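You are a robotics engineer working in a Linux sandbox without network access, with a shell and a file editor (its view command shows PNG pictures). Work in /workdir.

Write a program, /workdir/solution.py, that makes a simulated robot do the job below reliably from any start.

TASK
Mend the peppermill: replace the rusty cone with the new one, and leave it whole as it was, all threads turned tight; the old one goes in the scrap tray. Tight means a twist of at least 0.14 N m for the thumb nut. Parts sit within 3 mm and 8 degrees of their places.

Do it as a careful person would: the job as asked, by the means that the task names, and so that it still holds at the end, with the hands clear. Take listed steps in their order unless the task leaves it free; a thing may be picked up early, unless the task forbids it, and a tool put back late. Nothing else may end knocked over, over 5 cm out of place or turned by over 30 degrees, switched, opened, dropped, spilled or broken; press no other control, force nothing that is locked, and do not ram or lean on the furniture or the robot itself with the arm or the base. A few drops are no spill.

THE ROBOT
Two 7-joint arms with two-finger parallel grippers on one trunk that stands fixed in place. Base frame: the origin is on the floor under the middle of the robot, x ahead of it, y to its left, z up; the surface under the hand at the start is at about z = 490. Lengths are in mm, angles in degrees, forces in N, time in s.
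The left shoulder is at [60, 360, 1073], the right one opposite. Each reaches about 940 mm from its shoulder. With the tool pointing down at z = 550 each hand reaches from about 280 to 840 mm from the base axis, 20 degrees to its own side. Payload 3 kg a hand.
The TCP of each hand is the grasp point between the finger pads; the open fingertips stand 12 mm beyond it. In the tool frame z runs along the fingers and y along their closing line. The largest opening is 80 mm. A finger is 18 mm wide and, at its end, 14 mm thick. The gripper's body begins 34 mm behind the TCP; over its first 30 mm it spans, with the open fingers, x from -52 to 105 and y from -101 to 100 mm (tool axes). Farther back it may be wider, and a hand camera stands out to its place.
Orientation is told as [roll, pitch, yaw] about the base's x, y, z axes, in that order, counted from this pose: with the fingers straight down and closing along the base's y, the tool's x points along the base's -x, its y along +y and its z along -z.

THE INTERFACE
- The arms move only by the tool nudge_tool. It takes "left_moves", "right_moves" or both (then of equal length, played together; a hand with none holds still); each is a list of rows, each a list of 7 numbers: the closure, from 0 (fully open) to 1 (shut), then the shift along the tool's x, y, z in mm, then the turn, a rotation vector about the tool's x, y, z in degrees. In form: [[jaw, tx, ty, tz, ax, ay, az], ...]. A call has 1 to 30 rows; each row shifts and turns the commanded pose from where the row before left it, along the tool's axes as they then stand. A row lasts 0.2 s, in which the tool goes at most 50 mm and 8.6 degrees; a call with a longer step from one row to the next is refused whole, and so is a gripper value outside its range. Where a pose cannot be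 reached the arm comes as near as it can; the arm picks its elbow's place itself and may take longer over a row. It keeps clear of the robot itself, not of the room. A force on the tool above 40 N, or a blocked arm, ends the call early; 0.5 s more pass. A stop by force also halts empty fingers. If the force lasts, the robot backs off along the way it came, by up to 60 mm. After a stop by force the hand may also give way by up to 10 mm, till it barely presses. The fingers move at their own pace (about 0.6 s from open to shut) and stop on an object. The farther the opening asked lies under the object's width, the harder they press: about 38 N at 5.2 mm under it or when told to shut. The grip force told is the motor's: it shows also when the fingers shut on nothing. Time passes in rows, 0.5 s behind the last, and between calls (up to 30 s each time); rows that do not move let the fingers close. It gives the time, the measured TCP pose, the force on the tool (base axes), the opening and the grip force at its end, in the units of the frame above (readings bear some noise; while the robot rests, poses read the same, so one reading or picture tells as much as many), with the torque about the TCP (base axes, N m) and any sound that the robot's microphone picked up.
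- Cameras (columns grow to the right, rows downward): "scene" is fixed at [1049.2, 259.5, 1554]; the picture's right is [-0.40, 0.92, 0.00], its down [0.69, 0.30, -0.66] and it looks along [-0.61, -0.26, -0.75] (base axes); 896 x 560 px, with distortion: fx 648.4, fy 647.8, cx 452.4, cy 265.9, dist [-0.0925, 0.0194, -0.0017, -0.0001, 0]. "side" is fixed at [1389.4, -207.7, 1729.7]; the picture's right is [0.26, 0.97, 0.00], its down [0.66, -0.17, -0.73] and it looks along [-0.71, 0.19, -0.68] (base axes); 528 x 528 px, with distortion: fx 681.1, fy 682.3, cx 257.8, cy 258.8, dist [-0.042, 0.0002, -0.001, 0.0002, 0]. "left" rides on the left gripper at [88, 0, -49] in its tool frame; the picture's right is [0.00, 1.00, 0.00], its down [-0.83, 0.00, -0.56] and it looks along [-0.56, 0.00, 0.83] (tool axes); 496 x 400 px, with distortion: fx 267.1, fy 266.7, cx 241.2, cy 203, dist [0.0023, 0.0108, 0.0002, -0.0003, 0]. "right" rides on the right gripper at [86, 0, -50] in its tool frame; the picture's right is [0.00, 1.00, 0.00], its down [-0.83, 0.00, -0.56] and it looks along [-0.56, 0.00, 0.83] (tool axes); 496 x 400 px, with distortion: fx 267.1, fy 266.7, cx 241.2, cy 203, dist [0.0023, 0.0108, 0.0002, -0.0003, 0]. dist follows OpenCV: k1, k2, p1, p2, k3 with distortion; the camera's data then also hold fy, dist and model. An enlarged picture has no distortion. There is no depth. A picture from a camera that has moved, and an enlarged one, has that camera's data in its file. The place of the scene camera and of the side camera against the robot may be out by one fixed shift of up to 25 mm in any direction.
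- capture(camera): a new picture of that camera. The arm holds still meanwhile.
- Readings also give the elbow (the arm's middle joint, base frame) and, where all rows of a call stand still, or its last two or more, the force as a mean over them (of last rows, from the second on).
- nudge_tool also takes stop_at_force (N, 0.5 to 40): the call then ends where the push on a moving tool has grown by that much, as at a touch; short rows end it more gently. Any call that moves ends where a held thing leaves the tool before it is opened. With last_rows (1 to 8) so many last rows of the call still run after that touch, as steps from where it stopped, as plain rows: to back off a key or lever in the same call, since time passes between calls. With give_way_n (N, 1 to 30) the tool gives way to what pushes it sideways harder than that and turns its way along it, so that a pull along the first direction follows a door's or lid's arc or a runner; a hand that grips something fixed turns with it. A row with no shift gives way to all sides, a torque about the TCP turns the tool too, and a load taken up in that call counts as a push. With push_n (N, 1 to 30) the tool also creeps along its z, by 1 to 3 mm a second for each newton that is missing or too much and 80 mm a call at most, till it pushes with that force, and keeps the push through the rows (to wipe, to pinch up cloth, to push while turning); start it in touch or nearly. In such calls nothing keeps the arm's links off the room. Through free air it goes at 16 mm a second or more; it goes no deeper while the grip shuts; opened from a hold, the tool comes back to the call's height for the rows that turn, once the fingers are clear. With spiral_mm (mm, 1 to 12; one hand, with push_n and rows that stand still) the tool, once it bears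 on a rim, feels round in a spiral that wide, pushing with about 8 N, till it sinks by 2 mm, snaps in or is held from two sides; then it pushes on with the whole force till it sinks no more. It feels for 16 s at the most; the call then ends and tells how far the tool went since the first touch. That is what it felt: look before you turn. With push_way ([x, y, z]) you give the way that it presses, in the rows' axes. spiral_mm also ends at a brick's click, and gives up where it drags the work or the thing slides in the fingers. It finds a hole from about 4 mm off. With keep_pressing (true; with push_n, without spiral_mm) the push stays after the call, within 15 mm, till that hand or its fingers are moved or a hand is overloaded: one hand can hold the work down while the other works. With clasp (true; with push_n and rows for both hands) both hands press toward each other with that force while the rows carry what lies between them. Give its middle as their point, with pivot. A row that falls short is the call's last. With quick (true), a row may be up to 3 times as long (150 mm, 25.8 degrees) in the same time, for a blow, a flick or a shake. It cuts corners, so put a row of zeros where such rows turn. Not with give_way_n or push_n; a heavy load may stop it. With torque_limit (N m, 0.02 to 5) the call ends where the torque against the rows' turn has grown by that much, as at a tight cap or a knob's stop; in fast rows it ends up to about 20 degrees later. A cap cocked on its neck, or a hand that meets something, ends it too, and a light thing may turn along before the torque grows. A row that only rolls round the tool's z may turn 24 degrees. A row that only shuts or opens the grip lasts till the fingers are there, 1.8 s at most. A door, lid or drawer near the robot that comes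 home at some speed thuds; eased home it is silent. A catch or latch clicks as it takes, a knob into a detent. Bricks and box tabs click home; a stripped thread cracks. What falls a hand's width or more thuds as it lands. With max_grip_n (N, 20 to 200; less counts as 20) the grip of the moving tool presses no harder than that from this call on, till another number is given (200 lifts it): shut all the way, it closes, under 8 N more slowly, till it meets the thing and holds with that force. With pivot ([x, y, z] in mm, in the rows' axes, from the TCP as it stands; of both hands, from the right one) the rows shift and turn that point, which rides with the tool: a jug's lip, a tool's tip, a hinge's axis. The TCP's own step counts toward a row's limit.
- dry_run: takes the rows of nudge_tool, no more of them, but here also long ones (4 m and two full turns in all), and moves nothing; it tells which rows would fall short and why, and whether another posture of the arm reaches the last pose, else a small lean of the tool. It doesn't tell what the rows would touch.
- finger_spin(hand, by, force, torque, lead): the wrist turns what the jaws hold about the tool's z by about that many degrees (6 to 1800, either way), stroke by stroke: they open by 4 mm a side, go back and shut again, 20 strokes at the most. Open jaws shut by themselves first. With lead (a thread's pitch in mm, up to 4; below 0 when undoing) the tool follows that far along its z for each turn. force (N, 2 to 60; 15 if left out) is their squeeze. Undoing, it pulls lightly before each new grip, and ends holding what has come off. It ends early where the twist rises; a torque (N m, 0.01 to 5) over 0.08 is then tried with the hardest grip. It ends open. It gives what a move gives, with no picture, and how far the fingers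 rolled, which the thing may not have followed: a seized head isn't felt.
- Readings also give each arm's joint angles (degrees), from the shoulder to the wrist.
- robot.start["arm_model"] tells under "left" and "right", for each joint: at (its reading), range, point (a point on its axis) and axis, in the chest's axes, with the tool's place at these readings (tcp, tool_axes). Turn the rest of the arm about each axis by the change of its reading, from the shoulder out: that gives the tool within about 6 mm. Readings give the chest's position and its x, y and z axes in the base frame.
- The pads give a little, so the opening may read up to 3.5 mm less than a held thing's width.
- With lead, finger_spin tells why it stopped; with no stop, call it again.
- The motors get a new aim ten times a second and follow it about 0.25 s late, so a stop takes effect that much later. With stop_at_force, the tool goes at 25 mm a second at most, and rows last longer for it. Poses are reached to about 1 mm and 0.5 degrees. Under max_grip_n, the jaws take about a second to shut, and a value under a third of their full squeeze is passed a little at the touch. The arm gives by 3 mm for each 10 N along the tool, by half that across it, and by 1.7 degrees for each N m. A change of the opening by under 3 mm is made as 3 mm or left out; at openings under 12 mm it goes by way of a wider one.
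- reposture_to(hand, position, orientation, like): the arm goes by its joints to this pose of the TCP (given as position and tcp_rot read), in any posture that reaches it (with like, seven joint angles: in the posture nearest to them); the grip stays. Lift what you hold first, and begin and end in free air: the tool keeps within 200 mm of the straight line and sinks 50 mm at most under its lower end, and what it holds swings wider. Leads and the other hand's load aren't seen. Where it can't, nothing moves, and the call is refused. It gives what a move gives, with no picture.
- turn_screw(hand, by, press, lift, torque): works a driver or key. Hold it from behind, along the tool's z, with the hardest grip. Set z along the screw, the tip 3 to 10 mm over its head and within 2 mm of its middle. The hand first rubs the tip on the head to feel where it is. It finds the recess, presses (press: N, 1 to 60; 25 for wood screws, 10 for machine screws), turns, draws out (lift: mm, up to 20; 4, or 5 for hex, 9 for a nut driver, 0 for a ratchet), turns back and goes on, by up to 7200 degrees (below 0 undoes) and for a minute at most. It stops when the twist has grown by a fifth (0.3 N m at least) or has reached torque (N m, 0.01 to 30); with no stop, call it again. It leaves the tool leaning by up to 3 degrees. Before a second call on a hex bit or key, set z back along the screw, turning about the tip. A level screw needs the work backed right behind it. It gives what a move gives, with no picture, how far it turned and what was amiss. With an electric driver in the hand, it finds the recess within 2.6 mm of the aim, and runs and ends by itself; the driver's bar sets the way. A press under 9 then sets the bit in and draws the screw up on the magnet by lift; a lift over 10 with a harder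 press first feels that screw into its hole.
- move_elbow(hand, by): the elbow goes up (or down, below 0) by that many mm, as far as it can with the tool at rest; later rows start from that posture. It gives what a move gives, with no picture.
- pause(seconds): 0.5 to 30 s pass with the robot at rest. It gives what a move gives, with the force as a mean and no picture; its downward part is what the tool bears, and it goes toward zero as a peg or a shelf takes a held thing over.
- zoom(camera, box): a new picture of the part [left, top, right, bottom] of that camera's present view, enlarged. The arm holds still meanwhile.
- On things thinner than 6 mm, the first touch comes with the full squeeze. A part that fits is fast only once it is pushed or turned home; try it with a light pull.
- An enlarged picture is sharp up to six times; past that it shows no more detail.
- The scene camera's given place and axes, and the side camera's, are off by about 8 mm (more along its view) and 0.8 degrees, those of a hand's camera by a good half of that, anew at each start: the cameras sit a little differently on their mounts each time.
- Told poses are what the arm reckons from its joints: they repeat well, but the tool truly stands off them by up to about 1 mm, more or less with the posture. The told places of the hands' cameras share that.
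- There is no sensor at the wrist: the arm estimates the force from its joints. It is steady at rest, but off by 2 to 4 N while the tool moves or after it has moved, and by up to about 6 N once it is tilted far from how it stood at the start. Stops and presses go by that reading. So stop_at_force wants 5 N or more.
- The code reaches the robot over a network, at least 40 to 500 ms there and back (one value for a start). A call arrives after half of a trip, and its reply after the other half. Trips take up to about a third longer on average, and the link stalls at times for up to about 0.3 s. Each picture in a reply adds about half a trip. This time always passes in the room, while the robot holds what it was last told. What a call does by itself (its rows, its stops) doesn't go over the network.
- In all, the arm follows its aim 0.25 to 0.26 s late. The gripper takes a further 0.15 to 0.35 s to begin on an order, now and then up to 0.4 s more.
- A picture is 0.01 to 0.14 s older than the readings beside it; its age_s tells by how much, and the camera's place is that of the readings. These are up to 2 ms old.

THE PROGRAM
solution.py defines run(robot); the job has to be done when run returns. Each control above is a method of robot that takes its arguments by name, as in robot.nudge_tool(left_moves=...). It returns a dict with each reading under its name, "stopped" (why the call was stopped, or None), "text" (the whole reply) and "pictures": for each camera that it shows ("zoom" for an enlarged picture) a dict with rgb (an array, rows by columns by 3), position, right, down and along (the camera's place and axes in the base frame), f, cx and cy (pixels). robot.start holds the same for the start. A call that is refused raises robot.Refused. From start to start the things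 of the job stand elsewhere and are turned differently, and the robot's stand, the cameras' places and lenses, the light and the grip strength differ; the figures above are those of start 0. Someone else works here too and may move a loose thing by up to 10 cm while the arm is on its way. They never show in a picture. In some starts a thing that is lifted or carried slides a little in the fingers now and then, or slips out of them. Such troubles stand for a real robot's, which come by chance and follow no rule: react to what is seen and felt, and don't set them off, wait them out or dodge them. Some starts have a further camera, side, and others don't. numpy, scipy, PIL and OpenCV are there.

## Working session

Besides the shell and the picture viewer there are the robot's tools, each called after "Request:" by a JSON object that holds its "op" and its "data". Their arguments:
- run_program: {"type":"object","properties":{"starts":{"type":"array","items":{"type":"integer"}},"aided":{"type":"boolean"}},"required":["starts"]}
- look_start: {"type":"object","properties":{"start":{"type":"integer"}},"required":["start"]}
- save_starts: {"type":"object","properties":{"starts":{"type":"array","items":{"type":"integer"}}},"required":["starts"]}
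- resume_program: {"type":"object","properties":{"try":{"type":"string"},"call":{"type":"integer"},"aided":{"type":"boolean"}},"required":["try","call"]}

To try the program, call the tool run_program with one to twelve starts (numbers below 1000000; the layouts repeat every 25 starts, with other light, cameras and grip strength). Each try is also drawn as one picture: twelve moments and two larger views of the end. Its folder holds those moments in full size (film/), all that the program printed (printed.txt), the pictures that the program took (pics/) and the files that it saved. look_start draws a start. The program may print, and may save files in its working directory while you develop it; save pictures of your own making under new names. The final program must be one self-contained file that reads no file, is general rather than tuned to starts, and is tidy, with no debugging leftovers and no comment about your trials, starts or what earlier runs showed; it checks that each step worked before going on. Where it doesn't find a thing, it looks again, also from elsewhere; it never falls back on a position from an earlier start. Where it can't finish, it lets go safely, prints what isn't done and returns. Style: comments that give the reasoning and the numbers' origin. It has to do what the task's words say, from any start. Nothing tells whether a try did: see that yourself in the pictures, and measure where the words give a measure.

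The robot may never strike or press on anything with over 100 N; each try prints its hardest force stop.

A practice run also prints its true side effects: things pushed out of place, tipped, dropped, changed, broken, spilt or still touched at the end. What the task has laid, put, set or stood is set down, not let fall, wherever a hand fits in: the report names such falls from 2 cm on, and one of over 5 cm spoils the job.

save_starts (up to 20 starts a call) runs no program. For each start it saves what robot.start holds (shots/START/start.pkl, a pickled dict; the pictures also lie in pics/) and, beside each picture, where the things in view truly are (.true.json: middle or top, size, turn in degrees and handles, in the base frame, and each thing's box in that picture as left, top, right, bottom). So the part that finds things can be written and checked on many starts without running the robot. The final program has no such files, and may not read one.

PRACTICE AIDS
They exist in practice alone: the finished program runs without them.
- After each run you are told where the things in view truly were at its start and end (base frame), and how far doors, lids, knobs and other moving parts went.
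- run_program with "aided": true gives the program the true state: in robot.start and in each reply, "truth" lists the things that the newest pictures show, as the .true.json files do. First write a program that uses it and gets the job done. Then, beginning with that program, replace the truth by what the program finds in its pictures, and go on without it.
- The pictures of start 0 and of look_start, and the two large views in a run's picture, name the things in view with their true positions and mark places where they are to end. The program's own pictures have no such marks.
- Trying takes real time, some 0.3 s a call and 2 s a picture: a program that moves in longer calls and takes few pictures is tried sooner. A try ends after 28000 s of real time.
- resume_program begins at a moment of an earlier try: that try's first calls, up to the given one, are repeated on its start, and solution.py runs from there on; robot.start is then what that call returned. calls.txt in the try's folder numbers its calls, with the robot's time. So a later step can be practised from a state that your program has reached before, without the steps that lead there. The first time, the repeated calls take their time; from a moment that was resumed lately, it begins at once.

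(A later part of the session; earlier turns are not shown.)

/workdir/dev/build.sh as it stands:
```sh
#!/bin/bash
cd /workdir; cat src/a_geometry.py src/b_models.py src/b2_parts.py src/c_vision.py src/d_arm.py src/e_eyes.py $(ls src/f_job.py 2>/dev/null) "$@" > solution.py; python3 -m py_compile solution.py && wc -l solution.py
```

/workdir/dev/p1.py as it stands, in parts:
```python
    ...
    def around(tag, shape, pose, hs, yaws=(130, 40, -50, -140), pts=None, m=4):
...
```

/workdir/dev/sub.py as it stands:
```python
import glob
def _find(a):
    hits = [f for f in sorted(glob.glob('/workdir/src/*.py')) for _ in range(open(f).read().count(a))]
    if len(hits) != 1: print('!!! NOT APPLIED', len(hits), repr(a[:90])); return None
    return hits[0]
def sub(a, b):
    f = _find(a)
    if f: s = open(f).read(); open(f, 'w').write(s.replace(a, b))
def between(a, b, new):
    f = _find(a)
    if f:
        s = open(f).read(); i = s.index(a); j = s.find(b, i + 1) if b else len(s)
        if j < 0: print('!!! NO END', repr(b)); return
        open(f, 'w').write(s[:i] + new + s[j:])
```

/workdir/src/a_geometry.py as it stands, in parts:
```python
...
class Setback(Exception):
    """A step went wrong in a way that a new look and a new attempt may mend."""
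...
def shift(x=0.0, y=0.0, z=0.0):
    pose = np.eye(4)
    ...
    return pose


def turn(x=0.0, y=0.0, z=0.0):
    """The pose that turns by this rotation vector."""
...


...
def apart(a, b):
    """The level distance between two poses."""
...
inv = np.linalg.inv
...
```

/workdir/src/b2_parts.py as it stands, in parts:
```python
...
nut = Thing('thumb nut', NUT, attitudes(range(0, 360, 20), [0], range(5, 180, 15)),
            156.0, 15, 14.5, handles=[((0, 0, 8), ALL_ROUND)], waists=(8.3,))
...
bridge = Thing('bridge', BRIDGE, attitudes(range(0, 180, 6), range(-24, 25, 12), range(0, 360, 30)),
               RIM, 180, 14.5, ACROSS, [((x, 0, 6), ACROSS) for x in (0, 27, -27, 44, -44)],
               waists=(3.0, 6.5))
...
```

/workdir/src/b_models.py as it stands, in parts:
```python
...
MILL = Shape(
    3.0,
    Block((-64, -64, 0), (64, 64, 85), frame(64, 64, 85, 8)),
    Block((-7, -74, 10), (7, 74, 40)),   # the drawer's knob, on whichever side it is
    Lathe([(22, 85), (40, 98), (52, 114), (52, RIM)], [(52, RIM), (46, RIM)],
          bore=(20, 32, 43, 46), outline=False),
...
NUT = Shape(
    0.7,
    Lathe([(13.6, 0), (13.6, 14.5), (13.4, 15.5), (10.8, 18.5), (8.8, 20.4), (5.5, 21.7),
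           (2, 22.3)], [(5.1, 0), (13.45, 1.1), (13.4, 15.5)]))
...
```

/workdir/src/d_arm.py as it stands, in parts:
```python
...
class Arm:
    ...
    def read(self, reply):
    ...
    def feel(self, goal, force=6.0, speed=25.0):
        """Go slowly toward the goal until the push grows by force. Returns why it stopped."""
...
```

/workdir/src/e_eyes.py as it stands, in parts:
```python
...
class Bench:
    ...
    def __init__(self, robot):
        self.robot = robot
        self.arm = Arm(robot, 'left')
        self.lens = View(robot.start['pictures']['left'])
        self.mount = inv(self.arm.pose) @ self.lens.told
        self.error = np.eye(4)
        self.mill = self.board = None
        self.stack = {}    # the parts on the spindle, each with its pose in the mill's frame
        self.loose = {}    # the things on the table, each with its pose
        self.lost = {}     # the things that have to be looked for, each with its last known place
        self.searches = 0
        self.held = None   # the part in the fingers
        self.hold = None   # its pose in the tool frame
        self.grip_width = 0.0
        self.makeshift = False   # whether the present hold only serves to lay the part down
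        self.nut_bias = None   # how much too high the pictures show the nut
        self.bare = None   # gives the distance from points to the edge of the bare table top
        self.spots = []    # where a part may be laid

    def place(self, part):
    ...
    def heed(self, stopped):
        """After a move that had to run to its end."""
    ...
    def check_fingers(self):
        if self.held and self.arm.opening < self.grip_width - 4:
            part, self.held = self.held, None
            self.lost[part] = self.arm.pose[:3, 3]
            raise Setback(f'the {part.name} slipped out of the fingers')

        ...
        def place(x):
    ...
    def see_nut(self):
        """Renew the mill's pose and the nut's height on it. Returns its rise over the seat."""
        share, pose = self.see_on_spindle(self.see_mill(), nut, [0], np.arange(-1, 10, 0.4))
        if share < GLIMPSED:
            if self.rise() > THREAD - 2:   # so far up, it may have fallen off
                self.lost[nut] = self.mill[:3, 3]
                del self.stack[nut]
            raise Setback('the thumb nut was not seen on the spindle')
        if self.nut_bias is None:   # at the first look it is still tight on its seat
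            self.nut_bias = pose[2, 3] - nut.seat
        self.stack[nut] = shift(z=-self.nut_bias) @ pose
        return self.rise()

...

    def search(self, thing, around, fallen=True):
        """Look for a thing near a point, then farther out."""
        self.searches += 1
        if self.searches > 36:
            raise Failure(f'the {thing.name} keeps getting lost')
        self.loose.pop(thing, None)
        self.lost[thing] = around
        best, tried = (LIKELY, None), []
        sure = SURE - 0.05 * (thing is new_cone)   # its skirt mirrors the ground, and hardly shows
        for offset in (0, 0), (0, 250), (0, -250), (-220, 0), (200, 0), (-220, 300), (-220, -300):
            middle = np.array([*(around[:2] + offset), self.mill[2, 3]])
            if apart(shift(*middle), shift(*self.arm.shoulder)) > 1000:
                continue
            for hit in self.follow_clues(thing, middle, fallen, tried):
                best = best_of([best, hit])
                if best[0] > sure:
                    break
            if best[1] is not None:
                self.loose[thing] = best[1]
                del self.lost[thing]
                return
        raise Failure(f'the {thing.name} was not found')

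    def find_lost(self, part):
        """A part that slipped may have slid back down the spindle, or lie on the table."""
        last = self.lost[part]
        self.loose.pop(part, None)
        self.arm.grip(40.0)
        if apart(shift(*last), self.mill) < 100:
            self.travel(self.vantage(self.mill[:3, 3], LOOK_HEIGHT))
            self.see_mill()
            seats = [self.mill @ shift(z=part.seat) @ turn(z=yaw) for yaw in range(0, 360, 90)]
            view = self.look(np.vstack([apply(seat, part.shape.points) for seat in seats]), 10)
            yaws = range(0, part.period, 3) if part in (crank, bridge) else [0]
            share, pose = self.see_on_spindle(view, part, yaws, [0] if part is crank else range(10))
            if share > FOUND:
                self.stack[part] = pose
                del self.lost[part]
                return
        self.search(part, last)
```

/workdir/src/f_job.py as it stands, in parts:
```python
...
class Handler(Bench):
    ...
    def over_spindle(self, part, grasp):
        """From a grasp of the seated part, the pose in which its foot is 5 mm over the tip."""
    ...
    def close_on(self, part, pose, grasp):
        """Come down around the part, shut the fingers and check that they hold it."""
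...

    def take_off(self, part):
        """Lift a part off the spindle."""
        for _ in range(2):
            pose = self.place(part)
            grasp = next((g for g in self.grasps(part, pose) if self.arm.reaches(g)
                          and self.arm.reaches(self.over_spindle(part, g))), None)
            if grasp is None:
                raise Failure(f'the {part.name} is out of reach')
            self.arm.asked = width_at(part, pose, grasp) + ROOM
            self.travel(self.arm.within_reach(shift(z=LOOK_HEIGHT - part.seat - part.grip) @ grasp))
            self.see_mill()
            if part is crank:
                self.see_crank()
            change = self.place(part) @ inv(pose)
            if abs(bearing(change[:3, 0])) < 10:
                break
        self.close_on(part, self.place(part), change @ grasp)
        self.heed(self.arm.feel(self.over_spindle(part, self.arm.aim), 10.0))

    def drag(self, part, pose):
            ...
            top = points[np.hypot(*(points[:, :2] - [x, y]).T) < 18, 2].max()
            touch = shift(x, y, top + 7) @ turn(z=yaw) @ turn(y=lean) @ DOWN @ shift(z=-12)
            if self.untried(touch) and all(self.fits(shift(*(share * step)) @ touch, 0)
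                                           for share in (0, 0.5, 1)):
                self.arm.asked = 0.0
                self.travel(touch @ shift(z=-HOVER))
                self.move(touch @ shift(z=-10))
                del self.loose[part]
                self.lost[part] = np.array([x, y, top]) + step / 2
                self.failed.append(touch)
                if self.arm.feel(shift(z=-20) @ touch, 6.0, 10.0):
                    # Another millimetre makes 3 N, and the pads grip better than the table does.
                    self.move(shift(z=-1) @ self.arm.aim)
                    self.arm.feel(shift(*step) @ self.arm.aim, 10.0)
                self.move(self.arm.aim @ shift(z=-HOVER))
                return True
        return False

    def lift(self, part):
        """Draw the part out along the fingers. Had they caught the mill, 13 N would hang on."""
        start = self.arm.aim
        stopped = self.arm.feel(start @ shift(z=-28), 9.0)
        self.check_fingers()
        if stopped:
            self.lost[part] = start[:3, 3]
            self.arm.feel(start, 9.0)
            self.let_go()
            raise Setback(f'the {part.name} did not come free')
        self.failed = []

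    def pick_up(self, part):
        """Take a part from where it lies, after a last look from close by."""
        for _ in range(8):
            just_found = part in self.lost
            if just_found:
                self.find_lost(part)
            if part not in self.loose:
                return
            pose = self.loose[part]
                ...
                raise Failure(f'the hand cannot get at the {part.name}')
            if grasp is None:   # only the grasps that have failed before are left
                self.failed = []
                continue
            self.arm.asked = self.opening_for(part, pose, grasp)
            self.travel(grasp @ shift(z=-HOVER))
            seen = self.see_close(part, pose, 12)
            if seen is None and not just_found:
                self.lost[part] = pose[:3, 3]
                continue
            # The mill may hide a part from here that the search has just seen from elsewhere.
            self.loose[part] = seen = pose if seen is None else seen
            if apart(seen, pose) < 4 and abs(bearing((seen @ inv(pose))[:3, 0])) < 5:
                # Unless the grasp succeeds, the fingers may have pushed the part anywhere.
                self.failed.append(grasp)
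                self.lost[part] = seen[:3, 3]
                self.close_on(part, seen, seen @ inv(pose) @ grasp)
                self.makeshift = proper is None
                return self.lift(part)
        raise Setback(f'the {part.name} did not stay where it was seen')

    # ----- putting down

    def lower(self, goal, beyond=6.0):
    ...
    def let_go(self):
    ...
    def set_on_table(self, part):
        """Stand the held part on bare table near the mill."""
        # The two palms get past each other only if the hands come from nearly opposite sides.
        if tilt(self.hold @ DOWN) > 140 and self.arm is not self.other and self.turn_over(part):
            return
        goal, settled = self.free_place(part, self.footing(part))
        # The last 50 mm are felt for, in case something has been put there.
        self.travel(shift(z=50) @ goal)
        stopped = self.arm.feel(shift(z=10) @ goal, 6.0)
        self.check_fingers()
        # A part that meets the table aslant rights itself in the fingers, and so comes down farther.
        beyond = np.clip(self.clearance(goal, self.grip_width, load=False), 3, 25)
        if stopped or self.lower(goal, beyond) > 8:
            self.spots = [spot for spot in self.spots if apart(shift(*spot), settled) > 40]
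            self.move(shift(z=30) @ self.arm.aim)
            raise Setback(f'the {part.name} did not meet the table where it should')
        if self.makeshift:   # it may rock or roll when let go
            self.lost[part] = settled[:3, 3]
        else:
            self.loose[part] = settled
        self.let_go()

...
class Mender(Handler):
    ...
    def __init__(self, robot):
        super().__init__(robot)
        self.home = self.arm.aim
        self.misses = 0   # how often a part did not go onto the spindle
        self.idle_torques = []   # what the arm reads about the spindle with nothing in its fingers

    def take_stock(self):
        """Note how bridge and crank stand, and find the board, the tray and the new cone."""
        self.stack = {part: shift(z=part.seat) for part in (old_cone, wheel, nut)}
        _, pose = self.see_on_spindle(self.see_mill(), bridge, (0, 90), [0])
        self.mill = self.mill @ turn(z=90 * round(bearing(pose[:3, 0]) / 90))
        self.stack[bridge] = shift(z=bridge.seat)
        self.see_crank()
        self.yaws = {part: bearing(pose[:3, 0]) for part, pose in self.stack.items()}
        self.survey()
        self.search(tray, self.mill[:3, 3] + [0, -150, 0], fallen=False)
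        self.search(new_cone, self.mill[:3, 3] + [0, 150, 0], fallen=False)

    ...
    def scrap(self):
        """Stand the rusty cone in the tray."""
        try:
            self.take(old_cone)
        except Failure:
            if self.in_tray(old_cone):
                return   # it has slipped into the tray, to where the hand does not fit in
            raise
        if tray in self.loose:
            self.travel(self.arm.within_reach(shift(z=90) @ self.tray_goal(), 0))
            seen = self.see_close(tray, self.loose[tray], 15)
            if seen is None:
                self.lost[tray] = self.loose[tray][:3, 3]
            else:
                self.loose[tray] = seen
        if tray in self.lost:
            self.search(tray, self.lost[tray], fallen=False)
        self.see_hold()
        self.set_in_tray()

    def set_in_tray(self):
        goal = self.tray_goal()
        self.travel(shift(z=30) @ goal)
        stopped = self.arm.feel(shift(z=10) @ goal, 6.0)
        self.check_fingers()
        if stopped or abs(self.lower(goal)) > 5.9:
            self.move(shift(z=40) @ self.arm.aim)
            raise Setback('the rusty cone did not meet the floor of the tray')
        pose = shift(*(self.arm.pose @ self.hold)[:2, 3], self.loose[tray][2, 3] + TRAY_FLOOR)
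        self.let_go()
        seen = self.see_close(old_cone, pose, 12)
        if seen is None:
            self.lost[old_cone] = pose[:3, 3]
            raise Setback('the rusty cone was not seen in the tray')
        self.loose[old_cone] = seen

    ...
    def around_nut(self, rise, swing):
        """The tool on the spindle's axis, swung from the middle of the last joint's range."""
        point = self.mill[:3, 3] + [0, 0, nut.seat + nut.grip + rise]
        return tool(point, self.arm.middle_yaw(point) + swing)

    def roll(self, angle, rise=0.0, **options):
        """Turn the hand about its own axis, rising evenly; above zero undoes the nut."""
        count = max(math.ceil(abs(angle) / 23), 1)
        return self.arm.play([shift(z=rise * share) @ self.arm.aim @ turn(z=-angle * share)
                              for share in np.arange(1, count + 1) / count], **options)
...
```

```bash
cd /workdir; cat > /tmp/ed.py <<'E'
exec(open('/workdir/dev/sub.py').read())
between("    def lift(self, part):", "    def pick_up(self, part):", "")
sub('''    def take_off(self, part):''', '''    def lift(self, goal):
        """Draw the held part up to the goal, and tell whether it came.

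        If it binds, or the fingers have caught the mill, it is left where it was: a pull of 13 N
        would lift the whole mill.
        """
        start = self.arm.aim
        stopped = self.arm.feel(goal, 10.0)
        self.check_fingers()
        if stopped:
            self.arm.feel(start, 10.0)
            self.let_go()
        return not stopped

    def take_off(self, part):''')
sub('''        self.close_on(part, self.place(part), change @ grasp)
        self.heed(self.arm.feel(self.over_spindle(part, self.arm.aim), 10.0))
''', '''        seat = self.stack[part]
        self.close_on(part, self.place(part), change @ grasp)
        if not self.lift(self.over_spindle(part, self.arm.aim)):
            self.stack[part] = seat
            raise Setback(f'the {part.name} binds on the spindle')
''')
sub('''                self.lost[part] = seen[:3, 3]
                self.close_on(part, seen, seen @ inv(pose) @ grasp)
                self.makeshift = proper is None
                return self.lift(part)
''', '''                self.lost[part] = seen
                self.close_on(part, seen, seen @ inv(pose) @ grasp)
                if not self.lift(self.arm.aim @ shift(z=-28)):
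                    self.lost[part] = seen
                    raise Setback(f'the {part.name} did not come free')
                self.makeshift, self.failed = proper is None, []
                return
''')
# lost things keep their last known pose
sub("each with its last known place", "each with its last known pose")
sub("self.lost[part] = self.arm.pose[:3, 3]", "self.lost[part] = self.arm.pose @ self.hold")
sub("self.lost[nut] = self.mill[:3, 3]", "self.lost[nut] = self.place(nut)")
sub('''    def search(self, thing, around, fallen=True):
        """Look for a thing near a point, then farther out."""''', '''    def search(self, thing, around, fallen=True):
        """Look for a thing near a pose, then farther out."""''')
sub("middle = np.array([*(around[:2] + offset), self.mill[2, 3]])", "middle = np.array([*(around[:2, 3] + offset), self.mill[2, 3]])")
sub('''                self.loose[thing] = best[1]
                del self.lost[thing]
''', '''                # Of the turns in which it looks the same, the nearest to the old one is likeliest.
                turns = [best[1] @ turn(z=yaw) for yaw in range(0, 360, thing.period)]
                self.loose[thing] = max(turns, key=lambda pose: pose[:3, 0] @ around[:3, 0])
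                del self.lost[thing]
''')
sub("if apart(shift(*last), self.mill) < 100:", "if apart(last, self.mill) < 100:")
sub("self.lost[part] = np.array([x, y, top]) + step / 2", "self.lost[part] = shift(*step / 2) @ pose")
sub("self.lost[part] = pose[:3, 3]", "self.lost[part] = pose")
sub("self.lost[part] = settled[:3, 3]", "self.lost[part] = settled")
sub("self.search(tray, self.mill[:3, 3] + [0, -150, 0], fallen=False)", "self.search(tray, shift(y=-150) @ self.mill, fallen=False)")
sub("self.search(new_cone, self.mill[:3, 3] + [0, 150, 0], fallen=False)", "self.search(new_cone, shift(y=150) @ self.mill, fallen=False)")
sub("self.lost[tray] = self.loose[tray][:3, 3]", "self.lost[tray] = self.loose[tray]")
sub("self.lost[old_cone] = pose[:3, 3]", "self.lost[old_cone] = pose")
# steer the creep
sub('''        """The tool on the spindle's axis, swung from the middle of the last joint's range."""
        point = self.mill[:3, 3] + [0, 0, nut.seat + nut.grip + rise]
''', '''        """The tool on the spindle's axis, swung from the middle of the last joint's range.

        With each stroke the mill creeps by as much as the hand is off its axis. So the hand leans
        up to a millimetre toward where the mill first stood, which keeps it there.
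        """
        back = np.clip((self.first_place - self.mill)[:2, 3] / 2, -0.8, 0.8)
        point = self.mill[:3, 3] + [*back, nut.seat + nut.grip + rise]
''')
sub('''        self.stack[bridge] = shift(z=bridge.seat)
''', '''        self.stack[bridge] = shift(z=bridge.seat)
        self.first_place = self.mill
''')
sub('''        self.misses = 0 ''', '''        self.first_place = None   # the mill's pose before it was touched
        self.misses = 0 ''')
E
python3 /tmp/ed.py; grep -n "lost\[" src/*.py; dev/build.sh dev/debug.py dev/p3.py dev/p5.py
```

```text
src/e_eyes.py:74:            self.lost[part] = self.arm.pose @ self.hold
src/e_eyes.py:256:                self.lost[nut] = self.place(nut)
src/e_eyes.py:430:        self.lost[thing] = around
src/e_eyes.py:445:                del self.lost[thing]
src/e_eyes.py:451:        last = self.lost[part]
src/e_eyes.py:463:                del self.lost[part]
src/f_job.py:193:                self.lost[part] = shift(*step / 2) @ pose
src/f_job.py:225:                self.lost[part] = pose
src/f_job.py:232:                self.lost[part] = seen
src/f_job.py:235:                    self.lost[part] = seen
src/f_job.py:315:            self.lost[part] = settled
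src/f_job.py:430:                self.lost[tray] = self.loose[tray]
src/f_job.py:434:            self.search(tray, self.lost[tray], fallen=False)
src/f_job.py:450:            self.lost[old_cone] = pose
2119 solution.py
```

Request:
{"op": "run_program", "data": {"starts": [102,109,108,107], "aided": true}}

```text
start 102: the program ran to its end; ended at 890 s after 404 calls; force stops 0; side effects: none; picture: runs/037_start102/film.png
truly, at the start (base frame, mm): peppermill middle [767.0, 52.0, 866.0], turned -72.0 degrees; new cone middle [708.0, 185.0, 806.0], turned -11.0 degrees; mill bridge middle [771.0, 54.0, 908.0], turned -72.0 degrees; setting wheel middle [771.0, 54.0, 921.0], turned -72.0 degrees; mill crank middle [784.0, 15.0, 946.0], turned -72.0 degrees; thumb nut middle [771.0, 54.0, 951.0], turned -72.0 degrees; rusty cone middle [771.0, 54.0, 894.0], turned -72.0 degrees; scrap tray top [700.0, -100.0, 788.0], turned -83.0 degrees; scrap tray middle [700.0, -100.0, 795.0], turned -83.0 degrees
truly, at the end (base frame, mm): peppermill middle [767.0, 52.0, 866.0], turned -72.0 degrees; new cone middle [771.0, 54.0, 894.0], turned -11.0 degrees; mill bridge middle [772.0, 54.0, 908.0], turned -72.0 degrees; setting wheel middle [771.0, 53.0, 921.0], turned -74.0 degrees; mill crank middle [783.0, 15.0, 945.0], turned -74.0 degrees; thumb nut middle [771.0, 53.0, 951.0], turned 59.0 degrees; rusty cone middle [700.0, -99.0, 810.0], turned -63.0 degrees; scrap tray top [700.0, -100.0, 788.0], turned -83.0 degrees
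Trying again: the bridge slipped out of the fingers.
The mill is mended.

start 109: the program ran to its end; ended at 689 s after 408 calls; force stops 0; side effects: none; picture: runs/037_start109/film.png
truly, at the start (base frame, mm): peppermill middle [781.0, 122.0, 866.0], turned -118.0 degrees; new cone middle [733.0, 256.0, 806.0], turned 140.0 degrees; mill bridge middle [785.0, 120.0, 908.0], turned -118.0 degrees; setting wheel middle [785.0, 120.0, 921.0], turned -118.0 degrees; mill crank middle [767.0, 84.0, 946.0], turned -118.0 degrees; thumb nut middle [785.0, 120.0, 951.0], turned -118.0 degrees; rusty cone middle [785.0, 120.0, 894.0], turned -118.0 degrees; scrap tray top [696.0, -58.0, 788.0], turned -86.0 degrees; scrap tray middle [696.0, -58.0, 795.0], turned -86.0 degrees
truly, at the end (base frame, mm): peppermill middle [781.0, 123.0, 866.0], turned -118.0 degrees; new cone middle [785.0, 122.0, 894.0], turned 139.0 degrees; mill bridge middle [786.0, 122.0, 908.0], turned -117.0 degrees; setting wheel middle [785.0, 121.0, 921.0], turned -118.0 degrees; mill crank middle [766.0, 86.0, 945.0], turned -118.0 degrees; thumb nut middle [785.0, 121.0, 951.0], turned 7.0 degrees; rusty cone middle [695.0, -59.0, 810.0], turned -118.0 degrees; scrap tray top [696.0, -58.0, 788.0], turned -86.0 degrees
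Trying again: the thumb nut is not tight.
The mill is mended.

start 108: the program ran to its end; ended at 559 s after 304 calls; force stops 0; side effects: none; picture: runs/037_start108/film.png
truly, at the start (base frame, mm): peppermill middle [768.0, 14.0, 866.0], turned -118.0 degrees; new cone middle [789.0, 163.0, 806.0], turned -138.0 degrees; mill bridge middle [771.0, 12.0, 908.0], turned -118.0 degrees; setting wheel middle [771.0, 12.0, 921.0], turned -118.0 degrees; mill crank middle [752.0, -24.0, 946.0], turned -118.0 degrees; thumb nut middle [771.0, 11.0, 951.0], turned -118.0 degrees; rusty cone middle [772.0, 12.0, 894.0], turned -118.0 degrees; scrap tray top [731.0, -153.0, 788.0], turned -87.0 degrees; scrap tray middle [731.0, -153.0, 795.0], turned -87.0 degrees
truly, at the end (base frame, mm): peppermill middle [767.0, 14.0, 866.0], turned -119.0 degrees; new cone middle [771.0, 11.0, 894.0], turned -140.0 degrees; mill bridge middle [772.0, 12.0, 908.0], turned -119.0 degrees; setting wheel middle [771.0, 11.0, 921.0], turned -121.0 degrees; mill crank middle [750.0, -23.0, 945.0], turned -121.0 degrees; thumb nut middle [771.0, 11.0, 951.0], turned -167.0 degrees; rusty cone middle [704.0, -154.0, 810.0], turned -126.0 degrees; scrap tray top [731.0, -153.0, 788.0], turned -87.0 degrees
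The mill is mended.

start 107: the program ran to its end; ended at 659 s after 359 calls; force stops 0; side effects: none; picture: runs/037_start107/film.png
truly, at the start (base frame, mm): peppermill middle [725.0, 119.0, 866.0], turned -63.0 degrees; new cone middle [708.0, 250.0, 806.0], turned -168.0 degrees; mill bridge middle [729.0, 121.0, 908.0], turned -63.0 degrees; setting wheel middle [729.0, 121.0, 921.0], turned -63.0 degrees; mill crank middle [747.0, 86.0, 946.0], turned -63.0 degrees; thumb nut middle [729.0, 121.0, 951.0], turned -63.0 degrees; rusty cone middle [729.0, 122.0, 894.0], turned -63.0 degrees; scrap tray top [638.0, -58.0, 788.0], turned -88.0 degrees; scrap tray middle [638.0, -58.0, 795.0], turned -88.0 degrees
truly, at the end (base frame, mm): peppermill middle [725.0, 119.0, 866.0], turned -64.0 degrees; new cone middle [729.0, 121.0, 894.0], turned -168.0 degrees; mill bridge middle [729.0, 122.0, 908.0], turned -64.0 degrees; setting wheel middle [729.0, 121.0, 921.0], turned -66.0 degrees; mill crank middle [746.0, 85.0, 945.0], turned -65.0 degrees; thumb nut middle [729.0, 121.0, 951.0], turned -73.0 degrees; rusty cone middle [638.0, -58.0, 810.0], turned -63.0 degrees; scrap tray top [638.0, -58.0, 788.0], turned -88.0 degrees
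The mill is mended.
```

```bash
cd /workdir; cat > dev/drift.py <<'E'
import sys,glob,re
for f in sorted(glob.glob('/workdir/runs/%s/log.txt'%sys.argv[1])):
    P=[[float(x) for x in m.groups()] for l in open(f) for m in [re.search(r'see_mill MILL \S+ \[(\S+) (\S+) ',l)] if m]
    print(f.split('/')[3],' '.join('%.1f,%.1f'%(p[0]-P[0][0],p[1]-P[0][1]) for p in P[2::2]))
E
python3 dev/drift.py '03[67]_start10[2789]'
```

```text
036_start102 -0.3,-0.0 -1.6,0.1 -2.6,0.1 -3.7,0.5 -4.4,0.3 -4.4,0.3 -4.5,-0.2 -3.7,0.2 -3.9,0.0 -5.0,0.2 -5.8,-0.0 -6.1,-0.0 -6.6,-0.0 -7.2,0.3 -6.9,0.1 -6.9,0.5 -6.8,0.3
036_start107 -0.4,0.4 -0.9,0.6 -1.6,0.3 -2.8,2.1 -4.1,2.0 -3.1,2.3 -3.1,2.1 -3.2,1.8 -3.4,2.1 -3.4,2.2 -3.5,2.2 -3.9,2.1 -4.2,2.1 -4.1,2.0 -3.9,2.0 -4.2,1.9 -4.2,2.0 -4.6,1.8 -4.4,2.1 -4.5,2.0 -4.5,2.4 -4.7,2.0
036_start108 -0.2,-0.0 -0.4,0.1 -1.2,0.6 -2.5,1.1 -2.7,0.9 -3.0,1.3 -2.4,0.9 -2.7,1.2 -3.4,1.4 -3.8,1.4 -4.9,2.0 -5.5,2.6 -6.1,3.4 -6.1,3.2 -6.3,3.0 -6.2,2.9
036_start109 -0.1,0.0 -0.8,1.0 -1.4,2.1 -2.5,2.8 -3.5,3.2 -2.9,3.7 -3.7,3.2 -4.1,3.5 -3.2,4.9 -3.3,5.0 -3.6,5.1 -3.8,6.1 -4.2,5.7 -3.9,5.8 -4.2,5.6 -4.4,5.4
037_start102 0.0,0.1 -0.2,-0.3 -0.1,0.2 -0.8,-0.5 -1.2,-0.5 -0.9,-1.0 -0.4,-1.0 -0.2,-0.9 -1.4,0.2 -1.2,0.1 -0.7,0.0 -0.7,0.0 -0.2,0.2 -0.3,0.3 -0.4,0.2 -0.3,0.1 -0.4,0.2 -0.6,-0.0 -0.4,0.2 0.0,0.6 -0.1,0.2
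037_start107 -0.6,0.2 -0.5,0.3 -0.5,0.3 -0.6,0.3 -0.9,-0.1 -0.3,0.1 0.1,-0.2 -0.0,-0.2 -0.7,-0.1 -0.8,0.1 -0.5,0.0 -0.4,0.1 0.1,-0.0 -0.4,-0.2 0.1,-0.5 -0.3,-0.6 -0.3,-0.0 -0.4,-0.2 -0.5,-0.2 0.0,0.2 -0.4,-0.3 -0.0,-0.2
037_start108 -0.2,0.0 -0.8,0.2 -1.0,-0.1 -0.8,0.0 -0.8,-0.2 -0.8,-0.0 -0.4,-0.2 -0.5,-0.1 -0.9,0.1 -0.7,0.4 -0.6,0.0 -0.6,0.2 -0.7,0.3 -1.1,0.1 -0.9,0.1
037_start109 -0.2,0.3 -0.3,1.3 -0.7,1.6 -0.7,1.4 -1.1,1.5 -0.3,1.9 -0.9,1.2 -1.0,1.5 -0.5,2.2 -0.5,2.0 -0.2,1.8 -0.0,1.9 -0.1,1.4 -0.4,1.7 -0.4,1.6 -0.4,1.5 -0.0,1.5 0.1,2.0 0.3,1.5 -0.2,1.7 0.1,1.2 -0.0,1.4 0.3,1.3 -0.1,2.2 0.1,1.6 0.3,1.9 0.2,1.3
```

```bash
cd /workdir; cat > dev/tq.py <<'E'
import sys,glob,re,numpy as np
for f in sorted(glob.glob('/workdir/runs/%s/log.txt'%sys.argv[1])):
    L=open(f).read().split('\n'); print('==',f.split('/')[3])
    mz=0; rises=[]; i0=next((i for i,l in enumerate(L) if 'STEP fasten' in l),None)
    if i0 is None: continue
    out=[]; cur=None; idle=[]
    for i,l in enumerate(L):
        m=re.search(r'see_mill MILL \S+ \[(\S+) (\S+) (\S+) y(\S+)',l)
        if m: mz=float(m[3]); my=float(m[4])
        m=re.search(r'see_on_spindle NUT (\S+) \[\S+ \S+ (\S+)',l)
        if m:
            rises.append('%.1f'%(float(m[2])-mz-156))
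            for k in (-2,1):
                t=re.search(r'Tz (\S+)',L[i+k]) or re.search(r'Tz (\S+)',L[i+k-1])
                if t: idle.append(float(t[1]))
        if i==i0: rises.append('|')
        if 'STEP tighten' in l: cur=[]; out.append(cur); rises.append('T')
        elif 'STEP' in l: cur=None
        if 'STEP set_crank' in l: rises.append('C')
        t=re.search(r' N1 .*Tz (\S+) o (\S+)',l)
        if cur is not None and t and float(t[2])<30: cur.append(float(t[1]))
    print('rise',' '.join(rises),' idle %.2f'%np.mean(idle))
    for c in out: print('  ',' '.join('%d'%round(100*(x-np.mean(idle))) for x in c))
E
python3 dev/tq.py '037_*'; python3 dev/tq.py '036_*'
```

```text
== 037_start102
rise 0.2 1.1 2.2 3.3 4.2 5.2 6.5 | 6.5 5.4 4.3 3.4 2.3 1.2 0.6 T 0.6 C T 0.3  idle -0.04
   3 2 -2 -23 -7 5 -3 -3 9 19 21 22 0 20 42
   1 13 30 30 29 26 30
== 037_start107
rise 0.2 1.3 2.4 3.3 4.6 5.6 6.6 | 6.6 5.4 4.4 3.3 2.3 1.2 0.7 T 0.8 C T 0.3  idle -0.00
   -4 6 -1 -13 -16 -7 -4 2 -6 7 12 11 20 30 33 20
   4 23 18 12 11 27 25 26
== 037_start108
rise -0.1 0.9 2.0 3.2 4.3 5.4 6.4 | 6.3 5.5 4.5 3.2 2.4 1.3 T 0.4  idle 0.09
   4 7 5 34 28 19 14 23
== 037_start109
rise 0.1 1.0 2.1 3.2 4.2 5.3 6.4 | 6.3 5.2 4.2 4.1 2.9 1.9 T 1.7 0.7 C T 0.1  idle -0.13
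   -5 -10 3 -3 -20 -5 -12 -16 -3 14 13 -18 0 -3 0 9 -8 -9 3 -1 -16 -10 -14 -7 4 11 8 12 17 11 -17 -2 10 0 19 2 -5 11 -7 6 -1 12 5 7 10 36 13 32 24
   13 23 34 7 27 21 31
== 036_start100
rise 0.1 1.2 2.3 3.4 4.5 5.5 6.6 | 6.8 5.8 4.7 3.7 2.7 1.6 0.6 T 0.6  idle -0.07
   17 5 -7 2 -17 -9 12 -11 7 20 29 28 37 16
== 036_start101
rise 0.1 1.2 2.4 3.5 4.5 5.7 6.7 | 6.4 5.4 4.2 3.3 2.2 T 1.8 0.7 C T 0.0  idle -0.17
   -3 8 -13 -1 -27 -10 -10 -8 1 -3 7 0 -3 -19 -11 -3 -12 4 -8 3 -8 0 -7 -12 -6 -22 -8 2 -1 -1 6 -2 10 6 23 2 19 16 32 -8 0 7 17 10 2 22 10 11 28 24
   4 34 26 31 39
== 036_start102
rise 0.1 1.1 2.3 3.3 4.2 5.4 6.3 | 6.5 5.4 4.4 3.2 2.3 1.3 0.6 T 0.6  idle -0.01
   -7 -9 -3 -28 6 11 -2 15 12 21 44 30
== 036_start103
rise -0.1 0.9 2.0 3.1 3.9 5.2 6.2 | 6.4 5.5 5.3 4.4 3.3 2.3 1.3 T 0.5 C T 0.4  idle 0.01
   -16 20 22 42 56
   36 26 18 22 30 18 34
== 036_start104
rise 0.1 1.1 2.0 3.2 4.3 5.2 6.3 | 6.4 5.4 4.4 3.6 2.6 1.5 0.5 T 0.5 C T 0.3  idle 0.09
   6 -7 3 17 21 -6 13 19 35 39
   25 51 25 20 20 33
== 036_start105
rise 0.1 1.2 2.2 3.4 4.5 5.6 6.5 | 6.4 5.5 4.4 3.3 2.2 1.2 0.5 T 0.4 C T 0.2  idle 0.03
   -27 -24 -5 -20 -12 10 17 10 37 21 9 30 39
   9 31 20 15 30 37
== 036_start106
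rise 0.4 1.3 2.3 3.4 4.5 5.4 6.4 | 6.4 5.3 4.3 3.3 2.9 1.9 0.8 T 0.8 C T 0.3  idle 0.06
   -1 -12 -4 -20 11 -16 7 -5 -1 0 0 8 -19 0 21 37 7 27 25 34
   1 27 10 18 32 18 40
== 036_start107
rise 0.2 1.3 2.4 3.4 4.5 5.6 6.6 | 6.4 5.5 4.3 3.2 2.2 1.2 0.6 T 0.6 C T 0.3  idle -0.01
   -1 6 0 14 -2 6 3 -9 -10 10 7 19 34 29 18 28
   6 32 27 34 15 0 32
== 036_start108
rise -0.0 0.9 2.2 3.3 4.2 5.4 6.5 | 6.4 5.5 4.4 3.2 2.1 1.2 0.6 T 0.5  idle 0.06
   7 16 16 17 28 29 9 23
== 036_start109
rise -0.0 1.1 1.9 3.0 4.2 5.2 6.2 | 6.2 5.1 4.2 3.1 2.1 1.0 0.4 T 0.4  idle -0.13
   -9 -15 -8 -3 -7 -4 15 26 21 17 28 22 27
== 036_start110
rise 0.1 0.9 2.0 3.2 4.3 5.1 6.2 | 6.2 5.2 4.2 3.3 2.2 1.2 0.5 T 0.5 C T 0.3  idle -0.00
   -3 3 7 19 3 -3 6 18 13 20 36 19 25
   -4 14 18 22 18 35 29
== 036_start111
rise 0.0 0.9 2.2 3.1 4.1 5.2 6.1 | 6.3 5.3 4.2 3.2 2.2 1.1 0.5 T 0.4  idle 0.00
   -4 -3 -2 -6 -2 28 19 18 23 23 6 29
```

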